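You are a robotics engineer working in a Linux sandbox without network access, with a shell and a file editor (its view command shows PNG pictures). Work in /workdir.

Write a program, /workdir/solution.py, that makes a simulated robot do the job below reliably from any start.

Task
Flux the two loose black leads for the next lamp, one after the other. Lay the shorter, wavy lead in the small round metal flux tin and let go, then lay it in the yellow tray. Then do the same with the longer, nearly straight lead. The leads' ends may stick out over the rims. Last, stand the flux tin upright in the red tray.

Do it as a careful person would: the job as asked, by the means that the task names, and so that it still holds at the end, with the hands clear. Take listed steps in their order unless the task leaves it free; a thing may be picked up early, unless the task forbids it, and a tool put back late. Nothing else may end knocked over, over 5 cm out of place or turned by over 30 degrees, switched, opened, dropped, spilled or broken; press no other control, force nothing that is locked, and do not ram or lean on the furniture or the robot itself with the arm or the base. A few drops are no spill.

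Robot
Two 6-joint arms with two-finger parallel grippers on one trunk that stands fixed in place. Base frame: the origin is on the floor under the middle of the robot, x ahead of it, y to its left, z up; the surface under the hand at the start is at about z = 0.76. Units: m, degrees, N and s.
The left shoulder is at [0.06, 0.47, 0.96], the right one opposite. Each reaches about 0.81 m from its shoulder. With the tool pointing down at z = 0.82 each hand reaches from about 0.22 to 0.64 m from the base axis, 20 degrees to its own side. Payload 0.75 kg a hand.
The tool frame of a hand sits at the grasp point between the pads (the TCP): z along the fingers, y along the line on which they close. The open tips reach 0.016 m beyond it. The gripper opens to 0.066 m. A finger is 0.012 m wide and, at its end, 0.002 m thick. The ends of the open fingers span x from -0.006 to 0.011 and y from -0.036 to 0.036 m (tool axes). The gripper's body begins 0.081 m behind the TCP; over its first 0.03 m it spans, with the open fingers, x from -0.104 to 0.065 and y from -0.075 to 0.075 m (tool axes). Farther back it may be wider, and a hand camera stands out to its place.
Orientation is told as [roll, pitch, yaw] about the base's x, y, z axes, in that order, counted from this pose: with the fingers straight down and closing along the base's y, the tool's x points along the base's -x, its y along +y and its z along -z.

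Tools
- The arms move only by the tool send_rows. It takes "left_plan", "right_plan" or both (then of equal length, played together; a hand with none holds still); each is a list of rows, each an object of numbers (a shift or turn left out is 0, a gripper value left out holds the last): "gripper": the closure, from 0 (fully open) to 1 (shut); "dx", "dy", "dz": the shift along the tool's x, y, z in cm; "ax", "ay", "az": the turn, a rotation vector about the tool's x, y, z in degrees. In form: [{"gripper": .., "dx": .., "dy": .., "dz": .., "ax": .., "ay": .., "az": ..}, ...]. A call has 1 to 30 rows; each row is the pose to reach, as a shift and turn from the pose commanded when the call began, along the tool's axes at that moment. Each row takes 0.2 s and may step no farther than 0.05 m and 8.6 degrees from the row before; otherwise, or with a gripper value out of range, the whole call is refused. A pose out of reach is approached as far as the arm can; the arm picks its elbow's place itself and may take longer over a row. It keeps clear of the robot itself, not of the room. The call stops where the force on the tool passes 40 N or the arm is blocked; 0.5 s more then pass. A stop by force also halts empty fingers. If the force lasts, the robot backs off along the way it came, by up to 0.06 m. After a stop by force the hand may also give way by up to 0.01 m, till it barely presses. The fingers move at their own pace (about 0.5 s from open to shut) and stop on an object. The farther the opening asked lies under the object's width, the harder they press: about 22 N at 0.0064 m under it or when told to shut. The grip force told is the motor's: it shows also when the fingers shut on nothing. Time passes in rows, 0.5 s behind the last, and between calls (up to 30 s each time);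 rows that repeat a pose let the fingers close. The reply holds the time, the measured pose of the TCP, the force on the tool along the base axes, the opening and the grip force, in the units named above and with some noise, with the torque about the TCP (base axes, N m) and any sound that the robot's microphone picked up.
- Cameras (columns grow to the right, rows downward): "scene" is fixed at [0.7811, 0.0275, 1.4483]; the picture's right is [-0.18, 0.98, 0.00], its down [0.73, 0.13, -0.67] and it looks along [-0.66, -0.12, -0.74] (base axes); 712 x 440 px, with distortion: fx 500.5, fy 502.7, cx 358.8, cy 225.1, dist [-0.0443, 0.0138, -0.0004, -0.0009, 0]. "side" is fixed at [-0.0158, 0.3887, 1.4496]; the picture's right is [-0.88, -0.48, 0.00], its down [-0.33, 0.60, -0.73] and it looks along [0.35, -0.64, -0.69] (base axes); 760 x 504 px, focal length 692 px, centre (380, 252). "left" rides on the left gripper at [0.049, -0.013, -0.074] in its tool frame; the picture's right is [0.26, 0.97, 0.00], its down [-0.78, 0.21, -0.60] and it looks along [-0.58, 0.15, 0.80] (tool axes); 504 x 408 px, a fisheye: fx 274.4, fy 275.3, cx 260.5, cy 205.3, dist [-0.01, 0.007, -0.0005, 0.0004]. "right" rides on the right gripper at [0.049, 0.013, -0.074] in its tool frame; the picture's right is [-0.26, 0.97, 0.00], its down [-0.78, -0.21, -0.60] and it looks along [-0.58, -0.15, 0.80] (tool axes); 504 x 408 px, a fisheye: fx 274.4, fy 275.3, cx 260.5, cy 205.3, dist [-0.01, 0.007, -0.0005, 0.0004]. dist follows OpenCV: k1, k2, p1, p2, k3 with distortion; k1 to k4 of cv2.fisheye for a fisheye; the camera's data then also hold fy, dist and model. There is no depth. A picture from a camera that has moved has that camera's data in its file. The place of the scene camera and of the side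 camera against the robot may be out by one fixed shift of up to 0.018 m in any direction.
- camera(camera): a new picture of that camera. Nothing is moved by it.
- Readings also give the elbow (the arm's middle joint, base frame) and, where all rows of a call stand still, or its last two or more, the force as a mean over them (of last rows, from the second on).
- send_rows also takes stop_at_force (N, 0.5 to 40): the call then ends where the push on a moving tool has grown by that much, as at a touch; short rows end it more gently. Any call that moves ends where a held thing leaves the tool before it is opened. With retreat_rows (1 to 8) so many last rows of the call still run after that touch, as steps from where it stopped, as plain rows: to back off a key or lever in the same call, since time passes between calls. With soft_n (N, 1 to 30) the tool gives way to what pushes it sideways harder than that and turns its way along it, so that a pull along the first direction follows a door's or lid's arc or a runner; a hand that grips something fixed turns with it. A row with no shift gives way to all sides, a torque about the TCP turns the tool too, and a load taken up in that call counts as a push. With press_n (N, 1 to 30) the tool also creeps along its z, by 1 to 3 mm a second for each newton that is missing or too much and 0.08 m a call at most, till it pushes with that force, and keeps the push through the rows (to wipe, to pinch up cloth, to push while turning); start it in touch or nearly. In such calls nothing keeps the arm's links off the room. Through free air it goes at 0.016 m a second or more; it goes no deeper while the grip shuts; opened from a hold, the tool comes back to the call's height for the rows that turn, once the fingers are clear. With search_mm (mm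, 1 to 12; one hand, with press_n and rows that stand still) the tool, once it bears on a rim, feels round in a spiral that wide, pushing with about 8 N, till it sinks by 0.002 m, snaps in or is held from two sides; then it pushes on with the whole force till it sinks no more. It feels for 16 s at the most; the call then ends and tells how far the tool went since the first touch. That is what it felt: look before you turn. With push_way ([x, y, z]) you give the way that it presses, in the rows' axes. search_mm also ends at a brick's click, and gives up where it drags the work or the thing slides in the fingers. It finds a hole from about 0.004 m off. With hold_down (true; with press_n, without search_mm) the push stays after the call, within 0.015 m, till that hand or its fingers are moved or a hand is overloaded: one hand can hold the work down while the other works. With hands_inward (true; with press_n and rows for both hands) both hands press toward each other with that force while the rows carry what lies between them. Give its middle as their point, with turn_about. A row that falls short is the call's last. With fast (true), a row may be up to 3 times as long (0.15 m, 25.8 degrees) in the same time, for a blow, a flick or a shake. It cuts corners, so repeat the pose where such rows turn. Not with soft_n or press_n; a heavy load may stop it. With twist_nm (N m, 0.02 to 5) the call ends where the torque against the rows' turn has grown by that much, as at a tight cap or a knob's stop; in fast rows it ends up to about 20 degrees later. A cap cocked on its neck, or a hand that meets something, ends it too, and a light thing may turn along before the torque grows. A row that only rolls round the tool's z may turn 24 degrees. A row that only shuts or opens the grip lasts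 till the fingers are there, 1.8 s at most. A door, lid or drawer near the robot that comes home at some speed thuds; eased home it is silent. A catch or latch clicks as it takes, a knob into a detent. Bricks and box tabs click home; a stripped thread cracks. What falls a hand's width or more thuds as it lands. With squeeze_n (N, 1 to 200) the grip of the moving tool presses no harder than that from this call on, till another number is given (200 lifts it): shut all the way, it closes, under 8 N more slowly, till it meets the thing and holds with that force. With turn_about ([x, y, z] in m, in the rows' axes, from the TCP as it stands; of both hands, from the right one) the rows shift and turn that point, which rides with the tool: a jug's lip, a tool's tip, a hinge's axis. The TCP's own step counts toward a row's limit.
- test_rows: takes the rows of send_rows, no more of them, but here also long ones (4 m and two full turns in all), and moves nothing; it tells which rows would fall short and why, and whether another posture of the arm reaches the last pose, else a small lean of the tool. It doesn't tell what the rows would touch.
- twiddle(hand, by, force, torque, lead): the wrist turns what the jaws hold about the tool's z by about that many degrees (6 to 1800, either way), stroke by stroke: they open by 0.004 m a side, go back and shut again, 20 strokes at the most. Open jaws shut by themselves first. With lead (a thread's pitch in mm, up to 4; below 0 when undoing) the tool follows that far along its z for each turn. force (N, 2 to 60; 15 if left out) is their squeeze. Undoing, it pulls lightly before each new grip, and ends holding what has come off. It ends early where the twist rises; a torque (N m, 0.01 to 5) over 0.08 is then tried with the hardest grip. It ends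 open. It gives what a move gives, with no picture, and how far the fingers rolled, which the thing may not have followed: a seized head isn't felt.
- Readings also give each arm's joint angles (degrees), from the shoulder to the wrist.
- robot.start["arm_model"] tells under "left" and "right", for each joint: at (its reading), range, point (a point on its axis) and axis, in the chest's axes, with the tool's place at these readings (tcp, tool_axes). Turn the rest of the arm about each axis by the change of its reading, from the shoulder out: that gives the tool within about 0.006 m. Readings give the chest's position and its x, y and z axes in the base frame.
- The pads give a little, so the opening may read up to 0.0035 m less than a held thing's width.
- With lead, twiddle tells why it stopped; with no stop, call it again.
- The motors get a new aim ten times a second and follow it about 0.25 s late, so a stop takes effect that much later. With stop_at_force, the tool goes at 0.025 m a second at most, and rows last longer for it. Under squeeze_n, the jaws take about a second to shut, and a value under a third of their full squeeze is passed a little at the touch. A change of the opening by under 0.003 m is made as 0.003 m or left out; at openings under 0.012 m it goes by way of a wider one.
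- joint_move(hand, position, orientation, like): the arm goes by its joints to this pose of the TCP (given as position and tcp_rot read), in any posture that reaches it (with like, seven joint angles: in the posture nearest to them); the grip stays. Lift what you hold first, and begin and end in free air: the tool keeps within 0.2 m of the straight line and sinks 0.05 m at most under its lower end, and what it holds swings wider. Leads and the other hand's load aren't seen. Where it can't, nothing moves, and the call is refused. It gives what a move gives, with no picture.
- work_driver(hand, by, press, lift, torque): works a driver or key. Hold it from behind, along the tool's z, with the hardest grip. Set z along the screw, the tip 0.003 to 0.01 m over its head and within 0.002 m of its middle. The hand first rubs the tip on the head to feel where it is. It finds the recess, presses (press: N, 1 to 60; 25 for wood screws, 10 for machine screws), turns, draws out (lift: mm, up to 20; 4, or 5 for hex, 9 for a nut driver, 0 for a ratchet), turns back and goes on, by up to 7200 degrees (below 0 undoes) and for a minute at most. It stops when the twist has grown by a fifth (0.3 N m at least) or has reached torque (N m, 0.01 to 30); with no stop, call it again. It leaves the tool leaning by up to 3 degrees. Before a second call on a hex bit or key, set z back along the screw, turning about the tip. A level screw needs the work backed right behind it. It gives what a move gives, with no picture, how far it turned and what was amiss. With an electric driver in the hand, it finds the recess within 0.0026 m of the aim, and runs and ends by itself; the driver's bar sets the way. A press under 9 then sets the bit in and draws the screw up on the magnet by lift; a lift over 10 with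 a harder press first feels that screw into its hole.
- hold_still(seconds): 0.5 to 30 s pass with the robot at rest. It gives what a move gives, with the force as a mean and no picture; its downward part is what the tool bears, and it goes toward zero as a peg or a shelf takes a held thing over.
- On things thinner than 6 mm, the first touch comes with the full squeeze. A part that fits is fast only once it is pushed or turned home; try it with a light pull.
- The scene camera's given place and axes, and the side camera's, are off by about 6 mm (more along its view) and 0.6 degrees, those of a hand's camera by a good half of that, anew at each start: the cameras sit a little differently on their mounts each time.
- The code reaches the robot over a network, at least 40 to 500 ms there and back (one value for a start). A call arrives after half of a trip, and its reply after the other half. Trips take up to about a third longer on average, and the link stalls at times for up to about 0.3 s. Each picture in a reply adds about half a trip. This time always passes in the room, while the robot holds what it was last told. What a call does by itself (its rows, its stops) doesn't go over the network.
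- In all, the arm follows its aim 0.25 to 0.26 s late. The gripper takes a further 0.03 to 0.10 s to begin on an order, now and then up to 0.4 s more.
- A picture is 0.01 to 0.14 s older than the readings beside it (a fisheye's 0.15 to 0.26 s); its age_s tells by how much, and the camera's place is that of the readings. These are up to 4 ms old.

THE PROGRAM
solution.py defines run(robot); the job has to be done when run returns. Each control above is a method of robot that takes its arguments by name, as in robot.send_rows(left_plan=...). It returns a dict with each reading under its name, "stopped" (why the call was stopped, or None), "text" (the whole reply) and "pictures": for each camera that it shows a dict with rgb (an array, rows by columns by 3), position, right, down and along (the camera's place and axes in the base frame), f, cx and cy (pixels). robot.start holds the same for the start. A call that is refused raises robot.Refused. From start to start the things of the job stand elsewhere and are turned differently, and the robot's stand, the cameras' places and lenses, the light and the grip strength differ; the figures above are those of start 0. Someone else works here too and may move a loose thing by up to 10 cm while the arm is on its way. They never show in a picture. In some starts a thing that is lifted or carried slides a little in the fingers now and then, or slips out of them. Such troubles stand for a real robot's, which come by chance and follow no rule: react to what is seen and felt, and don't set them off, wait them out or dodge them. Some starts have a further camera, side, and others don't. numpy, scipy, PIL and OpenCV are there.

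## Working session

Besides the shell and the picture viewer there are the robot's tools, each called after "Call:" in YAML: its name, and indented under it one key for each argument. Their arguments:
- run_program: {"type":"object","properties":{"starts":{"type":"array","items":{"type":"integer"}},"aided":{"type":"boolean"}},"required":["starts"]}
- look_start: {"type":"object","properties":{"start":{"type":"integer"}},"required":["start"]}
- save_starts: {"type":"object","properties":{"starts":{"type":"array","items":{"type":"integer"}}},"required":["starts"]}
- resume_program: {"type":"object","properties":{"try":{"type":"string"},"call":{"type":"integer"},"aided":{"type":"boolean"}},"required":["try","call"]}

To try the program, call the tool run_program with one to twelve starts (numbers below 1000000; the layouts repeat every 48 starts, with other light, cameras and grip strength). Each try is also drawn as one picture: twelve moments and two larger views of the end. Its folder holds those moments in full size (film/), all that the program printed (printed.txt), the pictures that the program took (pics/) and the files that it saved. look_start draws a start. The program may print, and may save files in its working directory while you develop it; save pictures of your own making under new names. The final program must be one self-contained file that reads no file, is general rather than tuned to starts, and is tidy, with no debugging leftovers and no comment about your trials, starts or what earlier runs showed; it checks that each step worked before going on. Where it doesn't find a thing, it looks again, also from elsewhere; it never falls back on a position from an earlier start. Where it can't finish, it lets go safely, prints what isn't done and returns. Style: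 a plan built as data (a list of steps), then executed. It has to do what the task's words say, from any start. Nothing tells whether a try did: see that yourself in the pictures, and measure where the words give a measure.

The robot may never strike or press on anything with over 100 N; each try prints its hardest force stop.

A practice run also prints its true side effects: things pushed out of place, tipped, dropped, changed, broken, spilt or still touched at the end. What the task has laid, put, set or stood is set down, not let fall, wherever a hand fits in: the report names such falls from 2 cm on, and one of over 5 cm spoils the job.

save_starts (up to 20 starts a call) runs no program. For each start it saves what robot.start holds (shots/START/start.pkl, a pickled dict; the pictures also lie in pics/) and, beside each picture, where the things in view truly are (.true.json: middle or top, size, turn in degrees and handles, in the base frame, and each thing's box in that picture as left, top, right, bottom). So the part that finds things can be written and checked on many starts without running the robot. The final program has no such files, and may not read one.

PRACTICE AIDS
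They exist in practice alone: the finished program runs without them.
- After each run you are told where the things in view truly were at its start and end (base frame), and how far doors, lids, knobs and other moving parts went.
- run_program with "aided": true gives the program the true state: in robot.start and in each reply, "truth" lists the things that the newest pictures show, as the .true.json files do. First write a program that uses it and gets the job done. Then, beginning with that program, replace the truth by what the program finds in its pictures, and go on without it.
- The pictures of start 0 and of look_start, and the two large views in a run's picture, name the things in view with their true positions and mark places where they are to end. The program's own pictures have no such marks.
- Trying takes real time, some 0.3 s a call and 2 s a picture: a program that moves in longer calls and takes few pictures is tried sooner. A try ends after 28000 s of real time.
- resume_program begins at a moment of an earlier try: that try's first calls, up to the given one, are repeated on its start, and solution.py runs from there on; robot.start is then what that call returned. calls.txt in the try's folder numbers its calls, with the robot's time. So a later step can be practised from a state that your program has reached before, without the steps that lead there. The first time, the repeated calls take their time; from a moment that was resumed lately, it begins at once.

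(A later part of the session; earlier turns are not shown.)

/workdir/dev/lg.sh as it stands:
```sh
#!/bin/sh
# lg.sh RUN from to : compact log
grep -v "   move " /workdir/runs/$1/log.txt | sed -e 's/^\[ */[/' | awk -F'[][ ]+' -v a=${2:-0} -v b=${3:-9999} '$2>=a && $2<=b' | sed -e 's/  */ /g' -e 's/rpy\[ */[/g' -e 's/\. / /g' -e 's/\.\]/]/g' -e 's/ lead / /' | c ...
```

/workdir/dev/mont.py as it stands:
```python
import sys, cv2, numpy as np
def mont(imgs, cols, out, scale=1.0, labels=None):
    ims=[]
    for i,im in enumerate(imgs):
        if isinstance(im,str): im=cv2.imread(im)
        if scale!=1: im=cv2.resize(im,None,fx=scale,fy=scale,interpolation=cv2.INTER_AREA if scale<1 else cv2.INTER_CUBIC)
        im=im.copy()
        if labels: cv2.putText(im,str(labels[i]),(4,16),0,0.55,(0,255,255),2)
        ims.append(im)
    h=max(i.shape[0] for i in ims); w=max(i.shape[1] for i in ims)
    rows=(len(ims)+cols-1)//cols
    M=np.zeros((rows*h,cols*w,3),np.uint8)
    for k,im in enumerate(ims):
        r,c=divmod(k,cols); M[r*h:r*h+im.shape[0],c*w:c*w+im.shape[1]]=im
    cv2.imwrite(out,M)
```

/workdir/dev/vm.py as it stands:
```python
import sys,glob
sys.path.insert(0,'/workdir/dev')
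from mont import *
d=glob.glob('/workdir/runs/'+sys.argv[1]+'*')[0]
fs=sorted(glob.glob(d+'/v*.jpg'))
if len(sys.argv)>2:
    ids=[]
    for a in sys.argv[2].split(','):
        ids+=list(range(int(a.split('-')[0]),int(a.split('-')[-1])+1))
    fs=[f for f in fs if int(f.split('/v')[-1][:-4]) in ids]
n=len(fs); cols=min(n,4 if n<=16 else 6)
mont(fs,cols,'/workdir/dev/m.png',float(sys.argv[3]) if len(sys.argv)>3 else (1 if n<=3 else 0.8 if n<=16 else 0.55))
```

Call:
run_program:
  starts: [26,27,28,31,15,24,17,25]
  aided: true

```text
start 26: the program ran to its end; ended at 342 s after 188 calls; force stops 0; side effects: none; picture: runs/016_start26/film.png
truly, at the start (base frame, m): threaded housing wire middle [0.351, 0.145, 0.765], turned 122.0 degrees; flux tin middle [0.262, -0.03, 0.771], turned 114.0 degrees; yellow parts tray middle [0.442, 0.093, 0.774], turned -89.0 degrees; connector lead middle [0.231, -0.201, 0.762], turned 125.0 degrees; red scrap tray middle [0.46, -0.08, 0.774], turned -90.0 degrees; board offcut middle [0.281, 0.213, 0.761], turned -124.0 degrees; board offcut middle [0.272, 0.231, 0.761], turned -96.0 degrees; insulation scrap middle [0.292, 0.262, 0.761], turned -122.0 degrees; board offcut middle [0.249, 0.249, 0.761], turned 173.0 degrees; long-nose pliers middle [0.474, 0.227, 0.766], turned -90.0 degrees; long-nose pliers handle middle [0.44, 0.235, 0.766], turned to 0.0 degrees (shut 14.0, open 0.0); bag of black screws middle [0.424, 0.285, 0.773]; wire stripper middle [0.362, 0.312, 0.764], turned -88.0 degrees; wire stripper handle middle [0.297, 0.311, 0.765], turned to -0.0 degrees (shut 38.0, open 0.0); board offcut middle [0.273, 0.327, 0.761], turned -176.0 degrees; bag of nylon washers middle [0.469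, 0.326, 0.777]
truly, at the end (base frame, m): threaded housing wire middle [0.443, 0.092, 0.778], turned 73.0 degrees; flux tin middle [0.464, -0.078, 0.775], turned 67.0 degrees; yellow parts tray middle [0.442, 0.095, 0.774], turned -89.0 degrees; connector lead middle [0.442, 0.095, 0.788], turned 173.0 degrees; red scrap tray middle [0.461, -0.078, 0.774], turned -90.0 degrees; wire stripper handle middle [0.297, 0.311, 0.765], turned to -0.0 degrees (shut 38.0, open 0.0); board offcut middle [0.273, 0.327, 0.761], turned -176.0 degrees; soldering iron middle [0.426, 0.55, 0.861], turned 52.0 degrees; wire stripper middle [0.362, 0.312, 0.764], turned -88.0 degrees; led strip middle [0.262, 0.439, 0.764], turned -88.0 degrees; led strip middle [0.278, 0.452, 0.766], turned -90.0 degrees; insulation scrap middle [0.292, 0.262, 0.761], turned -122.0 degrees; led strip middle [0.252, 0.44, 0.763], turned 94.0 degrees; led strip middle [0.319, 0.469, 0.765], turned 106.0 degrees; led strip middle [0.303, 0.478, 0.763], turned 89.0 degrees; led strip middle [0.287, 0.483, 0.766], turned -90.0 degrees
truly, parts that move: long-nose pliers handle turns from 14 (shut) to 0 (open) degrees: 0 at the start, 0 to 0 on the way, 0 at the end; wire stripper handle turns from 38 (shut) to 0 (open) degrees: -0 at the start, -0 to -0 on the way, -0 at the end; fan rotor turns from 0 (shut) to 360 (open) degrees: 0.1 at the start, 0.1 to 0.1 on the way, 0.1 at the end; fan switch turns from -11 (shut) to 11 (open) degrees: -11 at the start, -11 to -11 on the way, -11 at the end; solder reel turns from 0 (shut) to 360 (open) degrees: -0 at the start, -0 to -0 on the way, -0 at the end; tester switch turns from -11 (shut) to 11 (open) degrees: -11 at the start, -11 to -11 on the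 way, -11 at the end; tester clamp arm turns from 0 (shut) to 105 (open) degrees: 105 at the start, 105 to 105 on the way, 105 at the end
All done.
calls 188 pics 34 t 341.9 real 498

start 27: the program ran to its end; ended at 344 s after 195 calls; force stops 0; side effects: none; picture: runs/016_start27/film.png
truly, at the start (base frame, m): threaded housing wire middle [0.307, 0.1, 0.764], turned -175.0 degrees; flux tin middle [0.318, -0.024, 0.771], turned -36.0 degrees; yellow parts tray middle [0.487, 0.085, 0.774], turned -152.0 degrees; connector lead middle [0.414, -0.264, 0.762], turned -96.0 degrees; red scrap tray middle [0.51, -0.08, 0.774], turned -90.0 degrees; board offcut middle [0.331, 0.213, 0.761], turned -124.0 degrees; board offcut middle [0.322, 0.231, 0.761], turned -96.0 degrees; board offcut middle [0.299, 0.249, 0.761], turned 173.0 degrees; insulation scrap middle [0.342, 0.262, 0.761], turned -122.0 degrees; insulation scrap middle [0.302, 0.277, 0.761], turned -144.0 degrees; long-nose pliers middle [0.524, 0.227, 0.766], turned -90.0 degrees; long-nose pliers handle middle [0.49, 0.235, 0.766], turned to 0.0 degrees (shut 14.0, open 0.0); wire stripper handle middle [0.347, 0.311, 0.765], turned to -0.0 degrees (shut 38.0, open 0.0); wire stripper middle [0.412, 0.312, 0.764], turned -88.0 degrees; bag of black screws middle [0.474, 0.285, 0.773]; board offcut middle [0.323, 0.327, 0.761], turned -176.0 degrees
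truly, at the end (base frame, m): threaded housing wire middle [0.482, 0.082, 0.769], turned 67.0 degrees; flux tin middle [0.513, -0.078, 0.775], turned -102.0 degrees; yellow parts tray middle [0.487, 0.085, 0.774], turned -152.0 degrees; connector lead middle [0.486, 0.093, 0.787], turned -39.0 degrees; red scrap tray middle [0.511, -0.078, 0.774], turned -90.0 degrees; board offcut middle [0.323, 0.327, 0.761], turned -176.0 degrees; wire stripper handle middle [0.347, 0.311, 0.765], turned to -0.0 degrees (shut 38.0, open 0.0); led strip middle [0.312, 0.439, 0.764], turned -88.0 degrees; led strip middle [0.302, 0.44, 0.763], turned 94.0 degrees; led strip middle [0.328, 0.452, 0.766], turned -90.0 degrees; board offcut middle [0.322, 0.231, 0.761], turned -96.0 degrees; led strip middle [0.293, 0.47, 0.761], turned -90.0 degrees; wire stripper middle [0.412, 0.312, 0.764], turned -88.0 degrees; led strip middle [0.328, 0.478, 0.762], turned -91.0 degrees; led strip middle [0.369, 0.469, 0.765], turned 106.0 degrees; led strip middle [0.337, 0.483, 0.766], turned -90.0 degrees
truly, parts that move: long-nose pliers handle turns from 14 (shut) to 0 (open) degrees: 0 at the start, 0 to 0 on the way, 0 at the end; wire stripper handle turns from 38 (shut) to 0 (open) degrees: -0 at the start, -0 to -0 on the way, -0 at the end; fan switch turns from -11 (shut) to 11 (open) degrees: -11 at the start, -11 to -11 on the way, -11 at the end; fan rotor turns from 0 (shut) to 360 (open) degrees: 0.1 at the start, 0.1 to 0.1 on the way, 0.1 at the end; solder reel turns from 0 (shut) to 360 (open) degrees: -0 at the start, -0 to -0 on the way, -0 at the end; tester switch turns from -11 (shut) to 11 (open) degrees: -11 at the start, -11 to -11 on the way, -11 at the end;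 tester clamp arm turns from 0 (shut) to 105 (open) degrees: 105 at the start, 105 to 105 on the way, 105 at the end
All done.
calls 195 pics 36 t 344.2 real 505

start 28: the program ran to its end; ended at 336 s after 195 calls; force stops 0; side effects: none; picture: runs/016_start28/film.png
truly, at the start (base frame, m): threaded housing wire middle [0.247, 0.059, 0.765], turned 77.0 degrees; flux tin middle [0.335, -0.051, 0.771], turned -74.0 degrees; yellow parts tray middle [0.365, 0.09, 0.774], turned -72.0 degrees; connector lead middle [0.43, -0.202, 0.762], turned -160.0 degrees; red scrap tray middle [0.46, -0.08, 0.774], turned -90.0 degrees; board offcut middle [0.281, 0.213, 0.761], turned -124.0 degrees; board offcut middle [0.272, 0.231, 0.761], turned -96.0 degrees; board offcut middle [0.249, 0.249, 0.761], turned 173.0 degrees; insulation scrap middle [0.252, 0.277, 0.761], turned -144.0 degrees; long-nose pliers middle [0.474, 0.227, 0.766], turned -90.0 degrees; wire stripper handle middle [0.297, 0.311, 0.765], turned to -0.0 degrees (shut 38.0, open 0.0); long-nose pliers handle middle [0.44, 0.235, 0.766], turned to 0.0 degrees (shut 14.0, open 0.0); wire stripper middle [0.362, 0.312, 0.764], turned -88.0 degrees; insulation scrap middle [0.245, 0.32, 0.761], turned -178.0 degrees; bag of black screws middle [0.424, 0.285, 0.773]; board offcut middle [0.273, 0.327, 0.761], turned -176.0 degrees
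truly, at the end (base frame, m): threaded housing wire middle [0.326, -0.063, 0.765], turned 157.0 degrees; flux tin middle [0.385, -0.163, 0.771], turned -107.0 degrees; yellow parts tray middle [0.365, 0.09, 0.774], turned -72.0 degrees; connector lead middle [0.43, -0.202, 0.762], turned -160.0 degrees; red scrap tray middle [0.474, -0.073, 0.774], turned -81.0 degrees; wire stripper handle middle [0.297, 0.311, 0.765], turned to -0.0 degrees (shut 38.0, open 0.0); board offcut middle [0.273, 0.327, 0.761], turned -176.0 degrees; wire stripper middle [0.362, 0.312, 0.764], turned -88.0 degrees; soldering iron middle [0.426, 0.55, 0.861], turned 52.0 degrees; led strip middle [0.261, 0.439, 0.764], turned -88.0 degrees; led strip middle [0.278, 0.452, 0.766], turned -90.0 degrees; led strip middle [0.252, 0.44, 0.763], turned 94.0 degrees; led strip middle [0.318, 0.469, 0.765], turned 106.0 degrees; board offcut middle [0.249, 0.249, 0.761], turned 173.0 degrees; bag of black screws middle [0.424, 0.285, 0.773]; led strip middle [0.303, 0.479, 0.763], turned 89.0 degrees
truly, parts that move: wire stripper handle turns from 38 (shut) to 0 (open) degrees: -0 at the start, -0 to -0 on the way, -0 at the end; long-nose pliers handle turns from 14 (shut) to 0 (open) degrees: 0 at the start, 0 to 0 on the way, 0 at the end; fan rotor turns from 0 (shut) to 360 (open) degrees: 0.1 at the start, 0.1 to 0.1 on the way, 0.1 at the end; fan switch turns from -11 (shut) to 11 (open) degrees: -11 at the start, -11 to -11 on the way, -11 at the end; solder reel turns from 0 (shut) to 360 (open) degrees: -0 at the start, -0 to -0 on the way, -0 at the end; tester switch turns from -11 (shut) to 11 (open) degrees: -11 at the start, -11 to -11 on the way, -11 at the end
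Taking the wavy lead into the yellow tray: the wavy lead isn't in the fingers.
Taking the wavy lead into the yellow tray: the wavy lead isn't in the fingers.
Taking the wavy lead into the yellow tray: the wavy lead isn't in the fingers.
Taking the wavy lead into the yellow tray: the wavy lead isn't in the fingers.
Taking the wavy lead into the yellow tray: the wavy lead isn't in the fingers.
Taking the wavy lead into the yellow tray: the wavy lead isn't in the fingers.
Taking the wavy lead into the yellow tray: the wavy lead isn't in the fingers.
Taking the wavy lead into the yellow tray: the wavy lead isn't in the fingers.
Not done: the wavy lead into the yellow tray; the straight lead into the flux tin; the straight lead into the yellow tray; the flux tin into the red tray.
calls 195 pics 34 t 336.3 real 476

start 31: the program ran to its end; ended at 400 s after 194 calls; force stops 0; side effects: none; picture: runs/016_start31/film.png
truly, at the start (base frame, m): threaded housing wire middle [0.26, 0.009, 0.765], turned 80.0 degrees; flux tin middle [0.281, -0.115, 0.771], turned 61.0 degrees; yellow parts tray middle [0.362, 0.085, 0.774], turned 74.0 degrees; connector lead middle [0.339, -0.249, 0.762], turned 136.0 degrees; red scrap tray middle [0.46, -0.08, 0.774], turned -90.0 degrees; board offcut middle [0.281, 0.213, 0.761], turned -124.0 degrees; long-nose pliers middle [0.474, 0.227, 0.766], turned -90.0 degrees; board offcut middle [0.272, 0.231, 0.761], turned -96.0 degrees; long-nose pliers handle middle [0.44, 0.235, 0.766], turned to 0.0 degrees (shut 14.0, open 0.0); insulation scrap middle [0.292, 0.262, 0.761], turned -122.0 degrees; board offcut middle [0.249, 0.249, 0.761], turned 173.0 degrees; tester switch middle [0.542, -0.26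, 0.786], turned to -11.0 degrees (shut -11.0, open 11.0); bag of black screws middle [0.424, 0.285, 0.773]; insulation scrap middle [0.252, 0.277, 0.761], turned -144.0 degrees; wire stripper middle [0.362, 0.312, 0.764], turned -88.0 degrees; solder reel middle [0.63, -0.03, 0.808], turned to -0.0 degrees (shut 0.0, open 360.0)
truly, at the end (base frame, m): threaded housing wire middle [0.356, 0.088, 0.771], turned 44.0 degrees; flux tin middle [0.459, -0.077, 0.775], turned 33.0 degrees; yellow parts tray middle [0.362, 0.085, 0.774], turned 74.0 degrees; connector lead middle [0.376, 0.076, 0.783], turned 161.0 degrees; red scrap tray middle [0.462, -0.077, 0.774], turned -90.0 degrees; wire stripper handle middle [0.297, 0.311, 0.765], turned to -0.0 degrees (shut 38.0, open 0.0); board offcut middle [0.273, 0.327, 0.761], turned -176.0 degrees; wire stripper middle [0.362, 0.312, 0.764], turned -88.0 degrees; soldering iron middle [0.426, 0.55, 0.861], turned 52.0 degrees; led strip middle [0.262, 0.439, 0.764], turned -88.0 degrees; led strip middle [0.278, 0.452, 0.766], turned -90.0 degrees; led strip middle [0.252, 0.44, 0.763], turned 94.0 degrees; board offcut middle [0.249, 0.249, 0.761], turned 173.0 degrees; led strip middle [0.319, 0.469, 0.765], turned 106.0 degrees; bag of black screws middle [0.424, 0.285, 0.773]; board offcut middle [0.272, 0.231, 0.761], turned -96.0 degrees
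truly, parts that move: long-nose pliers handle turns from 14 (shut) to 0 (open) degrees: 0 at the start, 0 to 0 on the way, 0 at the end; tester switch turns from -11 (shut) to 11 (open) degrees: -11 at the start, -11 to -11 on the way, -11 at the end; solder reel turns from 0 (shut) to 360 (open) degrees: -0 at the start, -0 to -0 on the way, -0 at the end; wire stripper handle turns from 38 (shut) to 0 (open) degrees: -0 at the start, -0 to -0 on the way, -0 at the end; fan rotor turns from 0 (shut) to 360 (open) degrees: 0.1 at the start, 0.1 to 0.1 on the way, 0.1 at the end; fan switch turns from -11 (shut) to 11 (open) degrees: -11 at the start, -11 to -11 on the way, -11 at the end; tester clamp arm turns from 0 (shut) to 105 (open) degrees: 105 at the start, 105 to 105 on the way, 105 at the end
Taking the flux tin into the red tray: the flux tin isn't where it was.
All done.
calls 194 pics 37 t 399.4 real 529

start 15: the program ran to its end; ended at 436 s after 193 calls; force stops 0; side effects: none; picture: runs/016_start15/film.png
truly, at the start (base frame, m): threaded housing wire middle [0.351, 0.072, 0.765], turned 72.0 degrees; flux tin middle [0.295, -0.067, 0.771], turned 120.0 degrees; yellow parts tray middle [0.482, 0.067, 0.774], turned -170.0 degrees; connector lead middle [0.402, -0.254, 0.762], turned 103.0 degrees; red scrap tray middle [0.51, -0.08, 0.774], turned -90.0 degrees; board offcut middle [0.331, 0.213, 0.761], turned -124.0 degrees; board offcut middle [0.322, 0.231, 0.761], turned -96.0 degrees; long-nose pliers middle [0.524, 0.227, 0.766], turned -90.0 degrees; long-nose pliers handle middle [0.49, 0.235, 0.766], turned to 0.0 degrees (shut 14.0, open 0.0); board offcut middle [0.299, 0.249, 0.761], turned 173.0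 degrees; bag of black screws middle [0.474, 0.285, 0.773]; wire stripper middle [0.412, 0.312, 0.764], turned -88.0 degrees; wire stripper handle middle [0.347, 0.311, 0.765], turned to -0.0 degrees (shut 38.0, open 0.0); board offcut middle [0.323, 0.327, 0.761], turned -176.0 degrees; bag of nylon washers middle [0.519, 0.326, 0.777]; insulating tape roll middle [0.578, 0.311, 0.768], turned -90.0 degrees
truly, at the end (base frame, m): threaded housing wire middle [0.488, 0.068, 0.771], turned -133.0 degrees; flux tin middle [0.517, -0.072, 0.775], turned 49.0 degrees; yellow parts tray middle [0.482, 0.067, 0.774], turned -170.0 degrees; connector lead middle [0.475, 0.062, 0.791], turned -135.0 degrees; red scrap tray middle [0.512, -0.078, 0.774], turned -90.0 degrees; board offcut middle [0.323, 0.327, 0.761], turned -176.0 degrees; wire stripper handle middle [0.347, 0.311, 0.765], turned to -0.0 degrees (shut 38.0, open 0.0); led strip middle [0.312, 0.439, 0.764], turned -88.0 degrees; led strip middle [0.302, 0.44, 0.763], turned 94.0 degrees; led strip middle [0.328, 0.452, 0.766], turned -90.0 degrees; board offcut middle [0.299, 0.249, 0.761], turned 173.0 degrees; led strip middle [0.293, 0.47, 0.761], turned -90.0 degrees; board offcut middle [0.322, 0.231, 0.761], turned -96.0 degrees; led strip middle [0.328, 0.478, 0.762], turned -91.0 degrees; wire stripper middle [0.412, 0.312, 0.764], turned -88.0 degrees; led strip middle [0.337, 0.483, 0.766], turned -90.0 degrees
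truly, parts that move: long-nose pliers handle turns from 14 (shut) to 0 (open) degrees: 0 at the start, 0 to 0 on the way, 0 at the end; wire stripper handle turns from 38 (shut) to 0 (open) degrees: -0 at the start, -0 to -0 on the way, -0 at the end; fan switch turns from -11 (shut) to 11 (open) degrees: -11 at the start, -11 to -11 on the way, -11 at the end; fan rotor turns from 0 (shut) to 360 (open) degrees: 0.1 at the start, 0.1 to 0.1 on the way, 0.1 at the end; tester switch turns from -11 (shut) to 11 (open) degrees: -11 at the start, -11 to -11 on the way, -11 at the end; solder reel turns from 0 (shut) to 360 (open) degrees: -0 at the start, -0 to -0 on the way, -0 at the end; tester clamp arm turns from 0 (shut) to 105 (open) degrees: 105 at the start, 105 to 105 on the way, 105 at the end
All done.
calls 193 pics 38 t 435.4 real 554

start 24: the program ran to its end; ended at 469 s after 256 calls; force stops 0; side effects: none; picture: runs/016_start24/film.png
truly, at the start (base frame, m): threaded housing wire middle [0.298, 0.095, 0.763], turned -167.0 degrees; flux tin middle [0.324, -0.037, 0.771], turned 162.0 degrees; yellow parts tray middle [0.464, 0.089, 0.774], turned -79.0 degrees; connector lead middle [0.292, -0.287, 0.762], turned 139.0 degrees; red scrap tray middle [0.489, -0.148, 0.774], turned 109.0 degrees; board offcut middle [0.331, 0.213, 0.761], turned -124.0 degrees; board offcut middle [0.322, 0.231, 0.761], turned -96.0 degrees; board offcut middle [0.299, 0.249, 0.761], turned 173.0 degrees; tester switch middle [0.592, -0.26, 0.786], turned to -11.0 degrees (shut -11.0, open 11.0); wire stripper handle middle [0.347, 0.311, 0.765], turned to -0.0 degrees (shut 38.0, open 0.0); long-nose pliers handle middle [0.49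, 0.235, 0.766], turned to 0.0 degrees (shut 14.0, open 0.0); long-nose pliers middle [0.524, 0.227, 0.766], turned -90.0 degrees; wire stripper middle [0.412, 0.312, 0.764], turned -88.0 degrees; board offcut middle [0.323, 0.327, 0.761], turned -176.0 degrees; bag of black screws middle [0.474, 0.285, 0.773]; fan switch middle [0.504, -0.42, 0.776], turned to -11.0 degrees (shut -11.0, open 11.0)
truly, at the end (base frame, m): threaded housing wire middle [0.47, 0.093, 0.769], turned -106.0 degrees; flux tin middle [0.487, -0.142, 0.775], turned 148.0 degrees; yellow parts tray middle [0.463, 0.09, 0.774], turned -79.0 degrees; connector lead middle [0.451, 0.101, 0.781], turned -28.0 degrees; red scrap tray middle [0.491, -0.148, 0.774], turned 109.0 degrees; board offcut middle [0.323, 0.327, 0.761], turned -176.0 degrees; wire stripper handle middle [0.347, 0.311, 0.765], turned to -0.0 degrees (shut 38.0, open 0.0); led strip middle [0.312, 0.439, 0.764], turned -88.0 degrees; led strip middle [0.302, 0.44, 0.763], turned 94.0 degrees; led strip middle [0.328, 0.452, 0.766], turned -90.0 degrees; insulation scrap middle [0.342, 0.262, 0.761], turned -122.0 degrees; board offcut middle [0.299, 0.249, 0.761], turned 173.0 degrees; led strip middle [0.293, 0.47, 0.761], turned -90.0 degrees; led strip middle [0.328, 0.478, 0.762], turned -91.0 degrees; board offcut middle [0.322, 0.231, 0.761], turned -96.0 degrees; led strip middle [0.337, 0.483, 0.766], turned -90.0 degrees
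truly, parts that move: tester switch turns from -11 (shut) to 11 (open) degrees: -11 at the start, -11 to -11 on the way, -11 at the end; wire stripper handle turns from 38 (shut) to 0 (open) degrees: -0 at the start, -0 to -0 on the way, -0 at the end; long-nose pliers handle turns from 14 (shut) to 0 (open) degrees: 0 at the start, 0 to 0 on the way, 0 at the end; fan switch turns from -11 (shut) to 11 (open) degrees: -11 at the start, -11 to -11 on the way, -11 at the end; fan rotor turns from 0 (shut) to 360 (open) degrees: 0.1 at the start, 0.1 to 0.1 on the way, 0.1 at the end; solder reel turns from 0 (shut) to 360 (open) degrees: -0 at the start, -0 to -0 on the way, -0 at the end; tester clamp arm turns from 0 (shut) to 105 (open) degrees: 105 at the start, 105 to 105 on the way, 105 at the end
Taking the straight lead into the flux tin: the right arm was stopped: stopped in row 9 (right hand): the held thing left the tool; the commanded pose is now the measured one.
While letting go: the straight lead isn't in the fingers.
Taking the straight lead into the yellow tray: the left arm was stopped: stopped in row 9 (left hand): the held thing left the tool; the commanded pose is now the measured one.
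While letting go: the straight lead isn't in the fingers.
Taking the flux tin into the red tray: the right arm was stopped: stopped in row 6 (right hand): the held thing left the tool; the commanded pose is now the measured one.
While letting go: the flux tin isn't in the fingers.
All done.
calls 256 pics 48 t 469.4 real 618

start 17: the program ran to its end; ended at 432 s after 243 calls; force stops 0; side effects: none; picture: runs/016_start17/film.png
truly, at the start (base frame, m): threaded housing wire middle [0.264, 0.1, 0.765], turned 70.0 degrees; flux tin middle [0.288, -0.039, 0.771], turned -51.0 degrees; yellow parts tray middle [0.456, 0.081, 0.774], turned -28.0 degrees; connector lead middle [0.338, -0.219, 0.762], turned 53.0 degrees; red scrap tray middle [0.51, -0.08, 0.774], turned -90.0 degrees; board offcut middle [0.331, 0.213, 0.761], turned -124.0 degrees; board offcut middle [0.322, 0.231, 0.761], turned -96.0 degrees; board offcut middle [0.299, 0.249, 0.761], turned 173.0 degrees; insulation scrap middle [0.342, 0.262, 0.761], turned -122.0 degrees; insulation scrap middle [0.302, 0.277, 0.761], turned -144.0 degrees; tester switch middle [0.592, -0.26, 0.786], turned to -11.0 degrees (shut -11.0, open 11.0); wire stripper handle middle [0.347, 0.311, 0.765], turned to -0.0 degrees (shut 38.0, open 0.0); board offcut middle [0.323, 0.327, 0.761], turned -176.0 degrees; long-nose pliers middle [0.524, 0.227, 0.766], turned -90.0 degrees; wire stripper middle [0.412, 0.312, 0.764], turned -88.0 degrees; long-nose pliers handle middle [0.49, 0.235, 0.766], turned to 0.0 degrees (shut 14.0, open 0.0)
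truly, at the end (base frame, m): threaded housing wire middle [0.455, 0.077, 0.778], turned -61.0 degrees; flux tin middle [0.508, -0.079, 0.775], turned -113.0 degrees; yellow parts tray middle [0.458, 0.078, 0.774], turned -28.0 degrees; connector lead middle [0.457, 0.073, 0.787], turned 91.0 degrees; red scrap tray middle [0.511, -0.079, 0.774], turned -90.0 degrees; board offcut middle [0.323, 0.327, 0.761], turned -176.0 degrees; wire stripper handle middle [0.347, 0.311, 0.765], turned to -0.0 degrees (shut 38.0, open 0.0); led strip middle [0.311, 0.439, 0.764], turned -88.0 degrees; led strip middle [0.302, 0.44, 0.763], turned 94.0 degrees; led strip middle [0.328, 0.452, 0.766], turned -90.0 degrees; insulation scrap middle [0.342, 0.262, 0.761], turned -122.0 degrees; board offcut middle [0.299, 0.249, 0.761], turned 173.0 degrees; led strip middle [0.293, 0.47, 0.761], turned -90.0 degrees; board offcut middle [0.322, 0.231, 0.761], turned -96.0 degrees; led strip middle [0.337, 0.483, 0.766], turned -90.0 degrees; led strip middle [0.368, 0.469, 0.765], turned 106.0 degrees
truly, parts that move: tester switch turns from -11 (shut) to 11 (open) degrees: -11 at the start, -11 to -11 on the way, -11 at the end; wire stripper handle turns from 38 (shut) to 0 (open) degrees: -0 at the start, -0 to -0 on the way, -0 at the end; long-nose pliers handle turns from 14 (shut) to 0 (open) degrees: 0 at the start, 0 to 0 on the way, 0 at the end; fan switch turns from -11 (shut) to 11 (open) degrees: -11 at the start, -11 to -11 on the way, -11 at the end; fan rotor turns from 0 (shut) to 360 (open) degrees: 0.1 at the start, 0.1 to 0.1 on the way, 0.1 at the end; solder reel turns from 0 (shut) to 360 (open) degrees: -0 at the start, -0 to -0 on the way, -0 at the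 end; tester clamp arm turns from 0 (shut) to 105 (open) degrees: 105 at the start, 105 to 105 on the way, 105 at the end
Taking the wavy lead into the yellow tray: the wavy lead isn't in the fingers.
Taking the wavy lead into the yellow tray: the wavy lead isn't in the fingers.
Taking the wavy lead into the yellow tray: the wavy lead isn't in the fingers.
All done.
calls 243 pics 44 t 432.1 real 593

start 25: the program ran to its end; ended at 365 s after 178 calls; force stops 0; side effects: none; picture: runs/016_start25/film.png
truly, at the start (base frame, m): threaded housing wire middle [0.316, 0.087, 0.765], turned -31.0 degrees; flux tin middle [0.292, -0.178, 0.771], turned -92.0 degrees; yellow parts tray middle [0.496, 0.047, 0.774], turned 8.0 degrees; connector lead middle [0.379, -0.272, 0.762], turned 33.0 degrees; red scrap tray middle [0.444, -0.138, 0.774], turned 35.0 degrees; board offcut middle [0.331, 0.163, 0.761], turned -124.0 degrees; board offcut middle [0.322, 0.181, 0.761], turned -96.0 degrees; board offcut middle [0.299, 0.199, 0.761], turned 173.0 degrees; long-nose pliers middle [0.524, 0.177, 0.766], turned -90.0 degrees; long-nose pliers handle middle [0.49, 0.185, 0.766], turned to 0.0 degrees (shut 14.0, open 0.0); wire stripper handle middle [0.347, 0.261, 0.765], turned to -0.0 degrees (shut 38.0, open 0.0); wire stripper middle [0.412, 0.262, 0.764], turned -88.0 degrees; bag of black screws middle [0.474, 0.235, 0.773]; board offcut middle [0.323, 0.277, 0.761], turned -176.0 degrees; bag of nylon washers middle [0.519, 0.276, 0.777]; tester switch middle [0.592, -0.31, 0.786], turned to -11.0 degrees (shut -11.0, open 11.0)
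truly, at the end (base frame, m): threaded housing wire middle [0.495, 0.02, 0.778], turned 129.0 degrees; flux tin middle [0.442, -0.127, 0.775], turned -91.0 degrees; yellow parts tray middle [0.491, 0.043, 0.774], turned 7.0 degrees; connector lead middle [0.483, 0.034, 0.791], turned -30.0 degrees; red scrap tray middle [0.445, -0.136, 0.774], turned 35.0 degrees; led strip middle [0.311, 0.389, 0.764], turned -88.0 degrees; led strip middle [0.302, 0.39, 0.763], turned 94.0 degrees; led strip middle [0.328, 0.402, 0.766], turned -90.0 degrees; soldering iron middle [0.476, 0.5, 0.861], turned 52.0 degrees; led strip middle [0.293, 0.42, 0.761], turned -90.0 degrees; led strip middle [0.337, 0.433, 0.766], turned -90.0 degrees; led strip middle [0.328, 0.428, 0.762], turned -91.0 degrees; led strip middle [0.368, 0.419, 0.765], turned 106.0 degrees; led strip middle [0.353, 0.429, 0.763], turned 89.0 degrees; board offcut middle [0.323, 0.277, 0.761], turned -176.0 degrees; led strip middle [0.366, 0.431, 0.761], turned -90.0 degrees
truly, parts that move: long-nose pliers handle turns from 14 (shut) to 0 (open) degrees: 0 at the start, 0 to 0 on the way, 0 at the end; wire stripper handle turns from 38 (shut) to 0 (open) degrees: -0 at the start, -0 to -0 on the way, -0 at the end; tester switch turns from -11 (shut) to 11 (open) degrees: -11 at the start, -11 to -11 on the way, -11 at the end; solder reel turns from 0 (shut) to 360 (open) degrees: -0 at the start, -0 to -0 on the way, -0 at the end; fan switch turns from -11 (shut) to 11 (open) degrees: -11 at the start, -11 to -11 on the way, -11 at the end
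All done.
calls 178 pics 31 t 364.5 real 492
```

```bash
cd /workdir/dev; python audit.py 016 | cut -c1-330; sh lg.sh 016_start28 44 999 185 | grep -v "grip 0.022\|grip 0.014\|FAILED\|thin" | sed -e 's/ yaw / y/' -e 's/tilt 0 //' -e 's/ 0\.[0-9]s / /' -e 's/ 1\.[0-9]s / /'; python vm.py 016_start28 6-17 0.9
```

```text
016_start15 w>f: Tl L ok d4 z26(11..40)|w>y: Tl v09q0.62 L ok d6 z11(4..18)|s>f: Tr L ok d9 z18(7..29)|s>y: Tl L ok d9 z31(27..36)|f>r: Tr L ok d8 z15(4..27)|w>y: ok d6 z11(4..17)|s>y: ok d9 z31(27..36)
016_start17 w>f: Tl L ok d3 z26(0..53)|w>y: Tl v08q0.73 !wavy isn't in fingers! Tl v10q0.72 !wavy isn't in fingers! Tl !wavy isn't in fingers! Tl L ok d3 z18(3..32)|s>f: Tr L ok d2 z19(10..29)|s>y: Tl L ok d5 z27(18..35)|f>r: Tr L ok d3 z15(4..27)|w>y: ok d3 z18(3..32)|s>y: ok d5 z27(18..35)
016_start24 w>f: Tl L ok d1 z26(0..52)|w>y: Tl L ok d7 z9(3..15)|s>f: Tr THUD !right arm was stopped:! !straight isn't in fing! Tr L ok d5 z18(8..29)|s>y: Tl L !left arm was stopped: ! !straight isn't in fing! Tl L ok d16 z21(4..38)|f>r: Tr !right arm was stopped:! !flux tin isn't in fing! Tr L ok d7 z15(4..27)|w>y: ok d8 z9(3..
016_start25 w>f: Tr L ok d8 z24(0..48)|w>y: Tr L [v09 y moved 7] ok d18 z22(4..41)|s>f: Tr L ok d9 z18(7..29)|s>y: Tr L ok d12 z31(21..40)|f>r: Tr L ok d9 z15(4..27)|w>y: ok d23 z18(3..33)|s>y: ok d12 z31(21..40)
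016_start26 w>f: Tl L ok d3 z27(0..53)|w>y: Tl L ok d3 z18(3..33)|s>f: Tr L ok d3 z18(8..29)|s>y: Tl L ok d0 z28(20..36)|f>r: Tr L ok d3 z15(4..27)|w>y: ok d3 z18(3..33)|s>y: ok d0 z28(20..36)
016_start27 w>f: Tl L ok d4 z26(0..53)|w>y: Tl L ok d6 z9(4..15)|s>f: Tr L ok d2 z18(7..29)|s>y: Tl L ok d8 z27(18..35)|f>r: Tr L ok d2 z15(4..27)|w>y: ok d6 z9(4..15)|s>y: ok d8 z27(18..35)
016_start28 w>f: Tl L v06q0.73 ok d5 z26(0..52)|w>y: Tl !wavy isn't in fingers! [v09 f moved 123] [v09 r moved 16] Tl !wavy isn't in fingers! Tl !wavy isn't in fingers! Tl !wavy isn't in fingers! Tl !wavy isn't in fingers! Tl !wavy isn't in fingers! Tl !wavy isn't in fingers! Tl v22q0.73 !wavy isn't in fingers!
016_start31 w>f: Tr L ok d1 z26(0..51)|w>y: Tl L ok d7 z11(4..19)|s>f: Tr L ok d6 z18(7..29)|s>y: Tl [v18 f moved 7] L ok d17 z23(13..34)|f>r: Tr !flux tin isn't where i! Tr L ok d3 z15(4..27)|w>y: ok d7 z11(4..18)|s>y: ok d17 z23(13..34)
[48 95.8] v06 examine wavy q0.73 s1.00 (326,-47,786.5) [39 17 159] d[-9 3 -2] TRUE [332 -55 786] y160.0 z [0.76, 0.812]
[48 95.8] result True
[48 95.8] STEP the wavy into the yellow tray
[50 100.4] v07 examine yellow tray q0.98 s0.91 (358,95,788.0) [0 0 108] d[0 0 0] TRUE [365 90 774] y-72.0 z [0.76, 0.788]
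[50 100.4] take left cost 20.8 (363,-50,798.3) [-16 -12 -35] open 0.022 grounded False anchor [-32 -14 -8]
[52 108.0] v08 follow wavy q0.82 s0.69 (331,-48,786.3) [39 17 157] d[ 5 -1 -0] TRUE [332 -55 786] y160.0 z [0.76, 0.812]
[64 121.5] sink 11 touch=False tipz=782.2 809.5/5 807.5/5 806.0/4 803.9/5 801.3/5 799.4/5 799.3/5 799.2/6 799.2/8 799.0/8
[65 123.1] grip 0.0 -> 0.0006 push 2.8 z 791.6
[71 130.5] v09 examine wavy q1.00 s1.00 (311,-50,784.7) [-1 -5 154] d[-20 -1 5] TRUE [326 -63 765] y157.0 z [0.759, 0.771]
[71 130.5] take left cost 15.8 (321,-41,791.1) [-7 0 -7] open 0.022 grounded False anchor [ -2 -9 -11]
[73 138.4] v10 follow wavy q0.89 s1.00 (318,-54,784.6) [-1 -5 149] d[ 7 -4 -0] TRUE [326 -63 765] y157.0 z [0.759, 0.771]
[81 147.9] sink 10 touch=False tipz=773.6 800.8/3 800.3/4 797.7/5 794.7/3 793.8/4 790.5/3
[82 149.5] grip 0.0 -> 0.0 push 3.4 z 789.7
[88 157.1] v11 examine wavy q1.00 s1.00 (309,-47,787.2) [0 -7 153] d[-10 7 4] TRUE [326 -63 765] y157.0 z [0.759, 0.771]
[88 157.1] take left cost 14.3 (307,-36,801.6) [-7 0 2] open 0.022 grounded False anchor [ 9 -5 -4]
[90 165.7] v12 follow wavy q0.84 s1.00 (315,-54,787.2) [0 -7 149] d[ 6 -7 -0] TRUE [326 -63 765] y157.0 z [0.759, 0.771]
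[98 175.2] sink 11 touch=False tipz=785.1 812.7/5 810.9/4 808.2/5 806.1/5 804.9/5 802.0/4
[99 176.8] grip 0.0 -> 0.0 push 4.8 z 801.6
[105 184.4] v13 examine wavy q1.00 s1.00 (308,-48,786.8) [1 -6 154] d[-7 6 -0] TRUE [326 -63 765] y157.0 z [0.759, 0.771]
[105 184.4] take left cost 14.8 (318,-38,795.6) [-7 0 -7] open 0.022 grounded False anchor [ -2 -10 -8]
[107 192.6] v14 follow wavy q0.92 s1.00 (317,-53,786.7) [1 -6 148] d[ 9 -6 -0] TRUE [326 -63 765] y157.0 z [0.759, 0.771]
[114 201.3] sink 9 touch=False tipz=777.6 804.5/5 803.5/5 799.5/4 798.2/5 794.4/4
[115 202.9] grip 0.0 -> 0.0 push 3.2 z 794.1
[121 210.1] v15 examine wavy q1.00 s1.00 (308,-47,787.7) [4 -6 154] d[-9 4 2] TRUE [326 -63 765] y157.0 z [0.759, 0.771]
[121 210.1] take left cost 16.4 (325,-39,791.3) [-17 1 -12] open 0.022 grounded False anchor [-10 -10 -11]
[123 219.2] v16 follow wavy q0.78 s1.00 (320,-52,787.7) [4 -6 148] d[13 -5 -0] TRUE [326 -63 765] y157.0 z [0.759, 0.771]
[130 227.7] sink 9 touch=False tipz=775.4 800.1/5 797.7/3 797.4/5 794.4/5 791.6/5
[131 229.3] grip 0.0 -> 0.0 push 4.9 z 791.5
[137 236.7] v17 examine wavy q1.00 s1.00 (310,-47,786.8) [2 -6 153] d[-11 4 -1] TRUE [326 -63 765] y157.0 z [0.759, 0.771]
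[137 236.7] take left cost 15.7 (291,-38,801.3) [-7 -0 41] open 0.022 grounded False anchor [20 5 -5]
[139 247.9] v18 follow wavy q0.85 s0.69 (316,-60,786.7) [2 -7 150] d[ 6 -12 -0] TRUE [326 -63 765] y157.0 z [0.759, 0.771]
[149 259.4] sink 11 touch=False tipz=784.7 812.0/3 811.2/3 808.9/3 807.2/3 804.7/2 802.6/3 802.8/4 801.6/3
[150 261.0] grip 0.0 -> 0.0 push 4.2 z 801.4
[156 270.4] v19 examine wavy q1.00 s1.00 (308,-50,786.1) [-1 -5 154] d[-9 14 -1] TRUE [326 -63 765] y157.0 z [0.759, 0.771]
[156 270.4] take left cost 16.0 (326,-41,793.6) [-17 1 -12] open 0.022 grounded False anchor [-10 -10 -8]
[158 278.4] v20 follow wavy q0.85 s1.00 (320,-52,786.0) [-1 -5 148] d[12 -3 -0] TRUE [326 -63 765] y157.0 z [0.759, 0.771]
[168 289.8] sink 8 touch=False tipz=776.8 801.1/4 800.1/5 799.2/4 798.3/4 796.1/5 794.7/4 794.3/5 793.0/6
[169 291.4] grip 0.0 -> 0.0 push 4.5 z 792.2
[175 298.8] v21 examine wavy q1.00 s1.00 (309,-47,787.5) [2 -6 154] d[-11 5 3] TRUE [326 -63 765] y157.0 z [0.759, 0.771]
[175 298.8] take left cost 17.9 (334,-42,789.9) [-17 1 -21] open 0.022 grounded False anchor [-18 -11 -12]
[177 308.1] v22 follow wavy q0.73 s0.97 (323,-52,787.4) [2 -6 146] d[14 -5 -0] TRUE [326 -63 765] y157.0 z [0.759, 0.771]
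[187 319.8] sink 12 touch=False tipz=773.7 801.4/5 799.9/5 798.2/6 796.4/4 794.8/5 793.0/5 791.4/5 789.9/4
[188 321.4] grip 0.0 -> 0.0 push 3.8 z 788.5
[194 328.7] v23 examine wavy q1.00 s1.00 (310,-47,786.8) [1 -7 153] d[-13 6 1] TRUE [326 -63 765] y157.0 z [0.759, 0.771]
[194 328.7] result False
```

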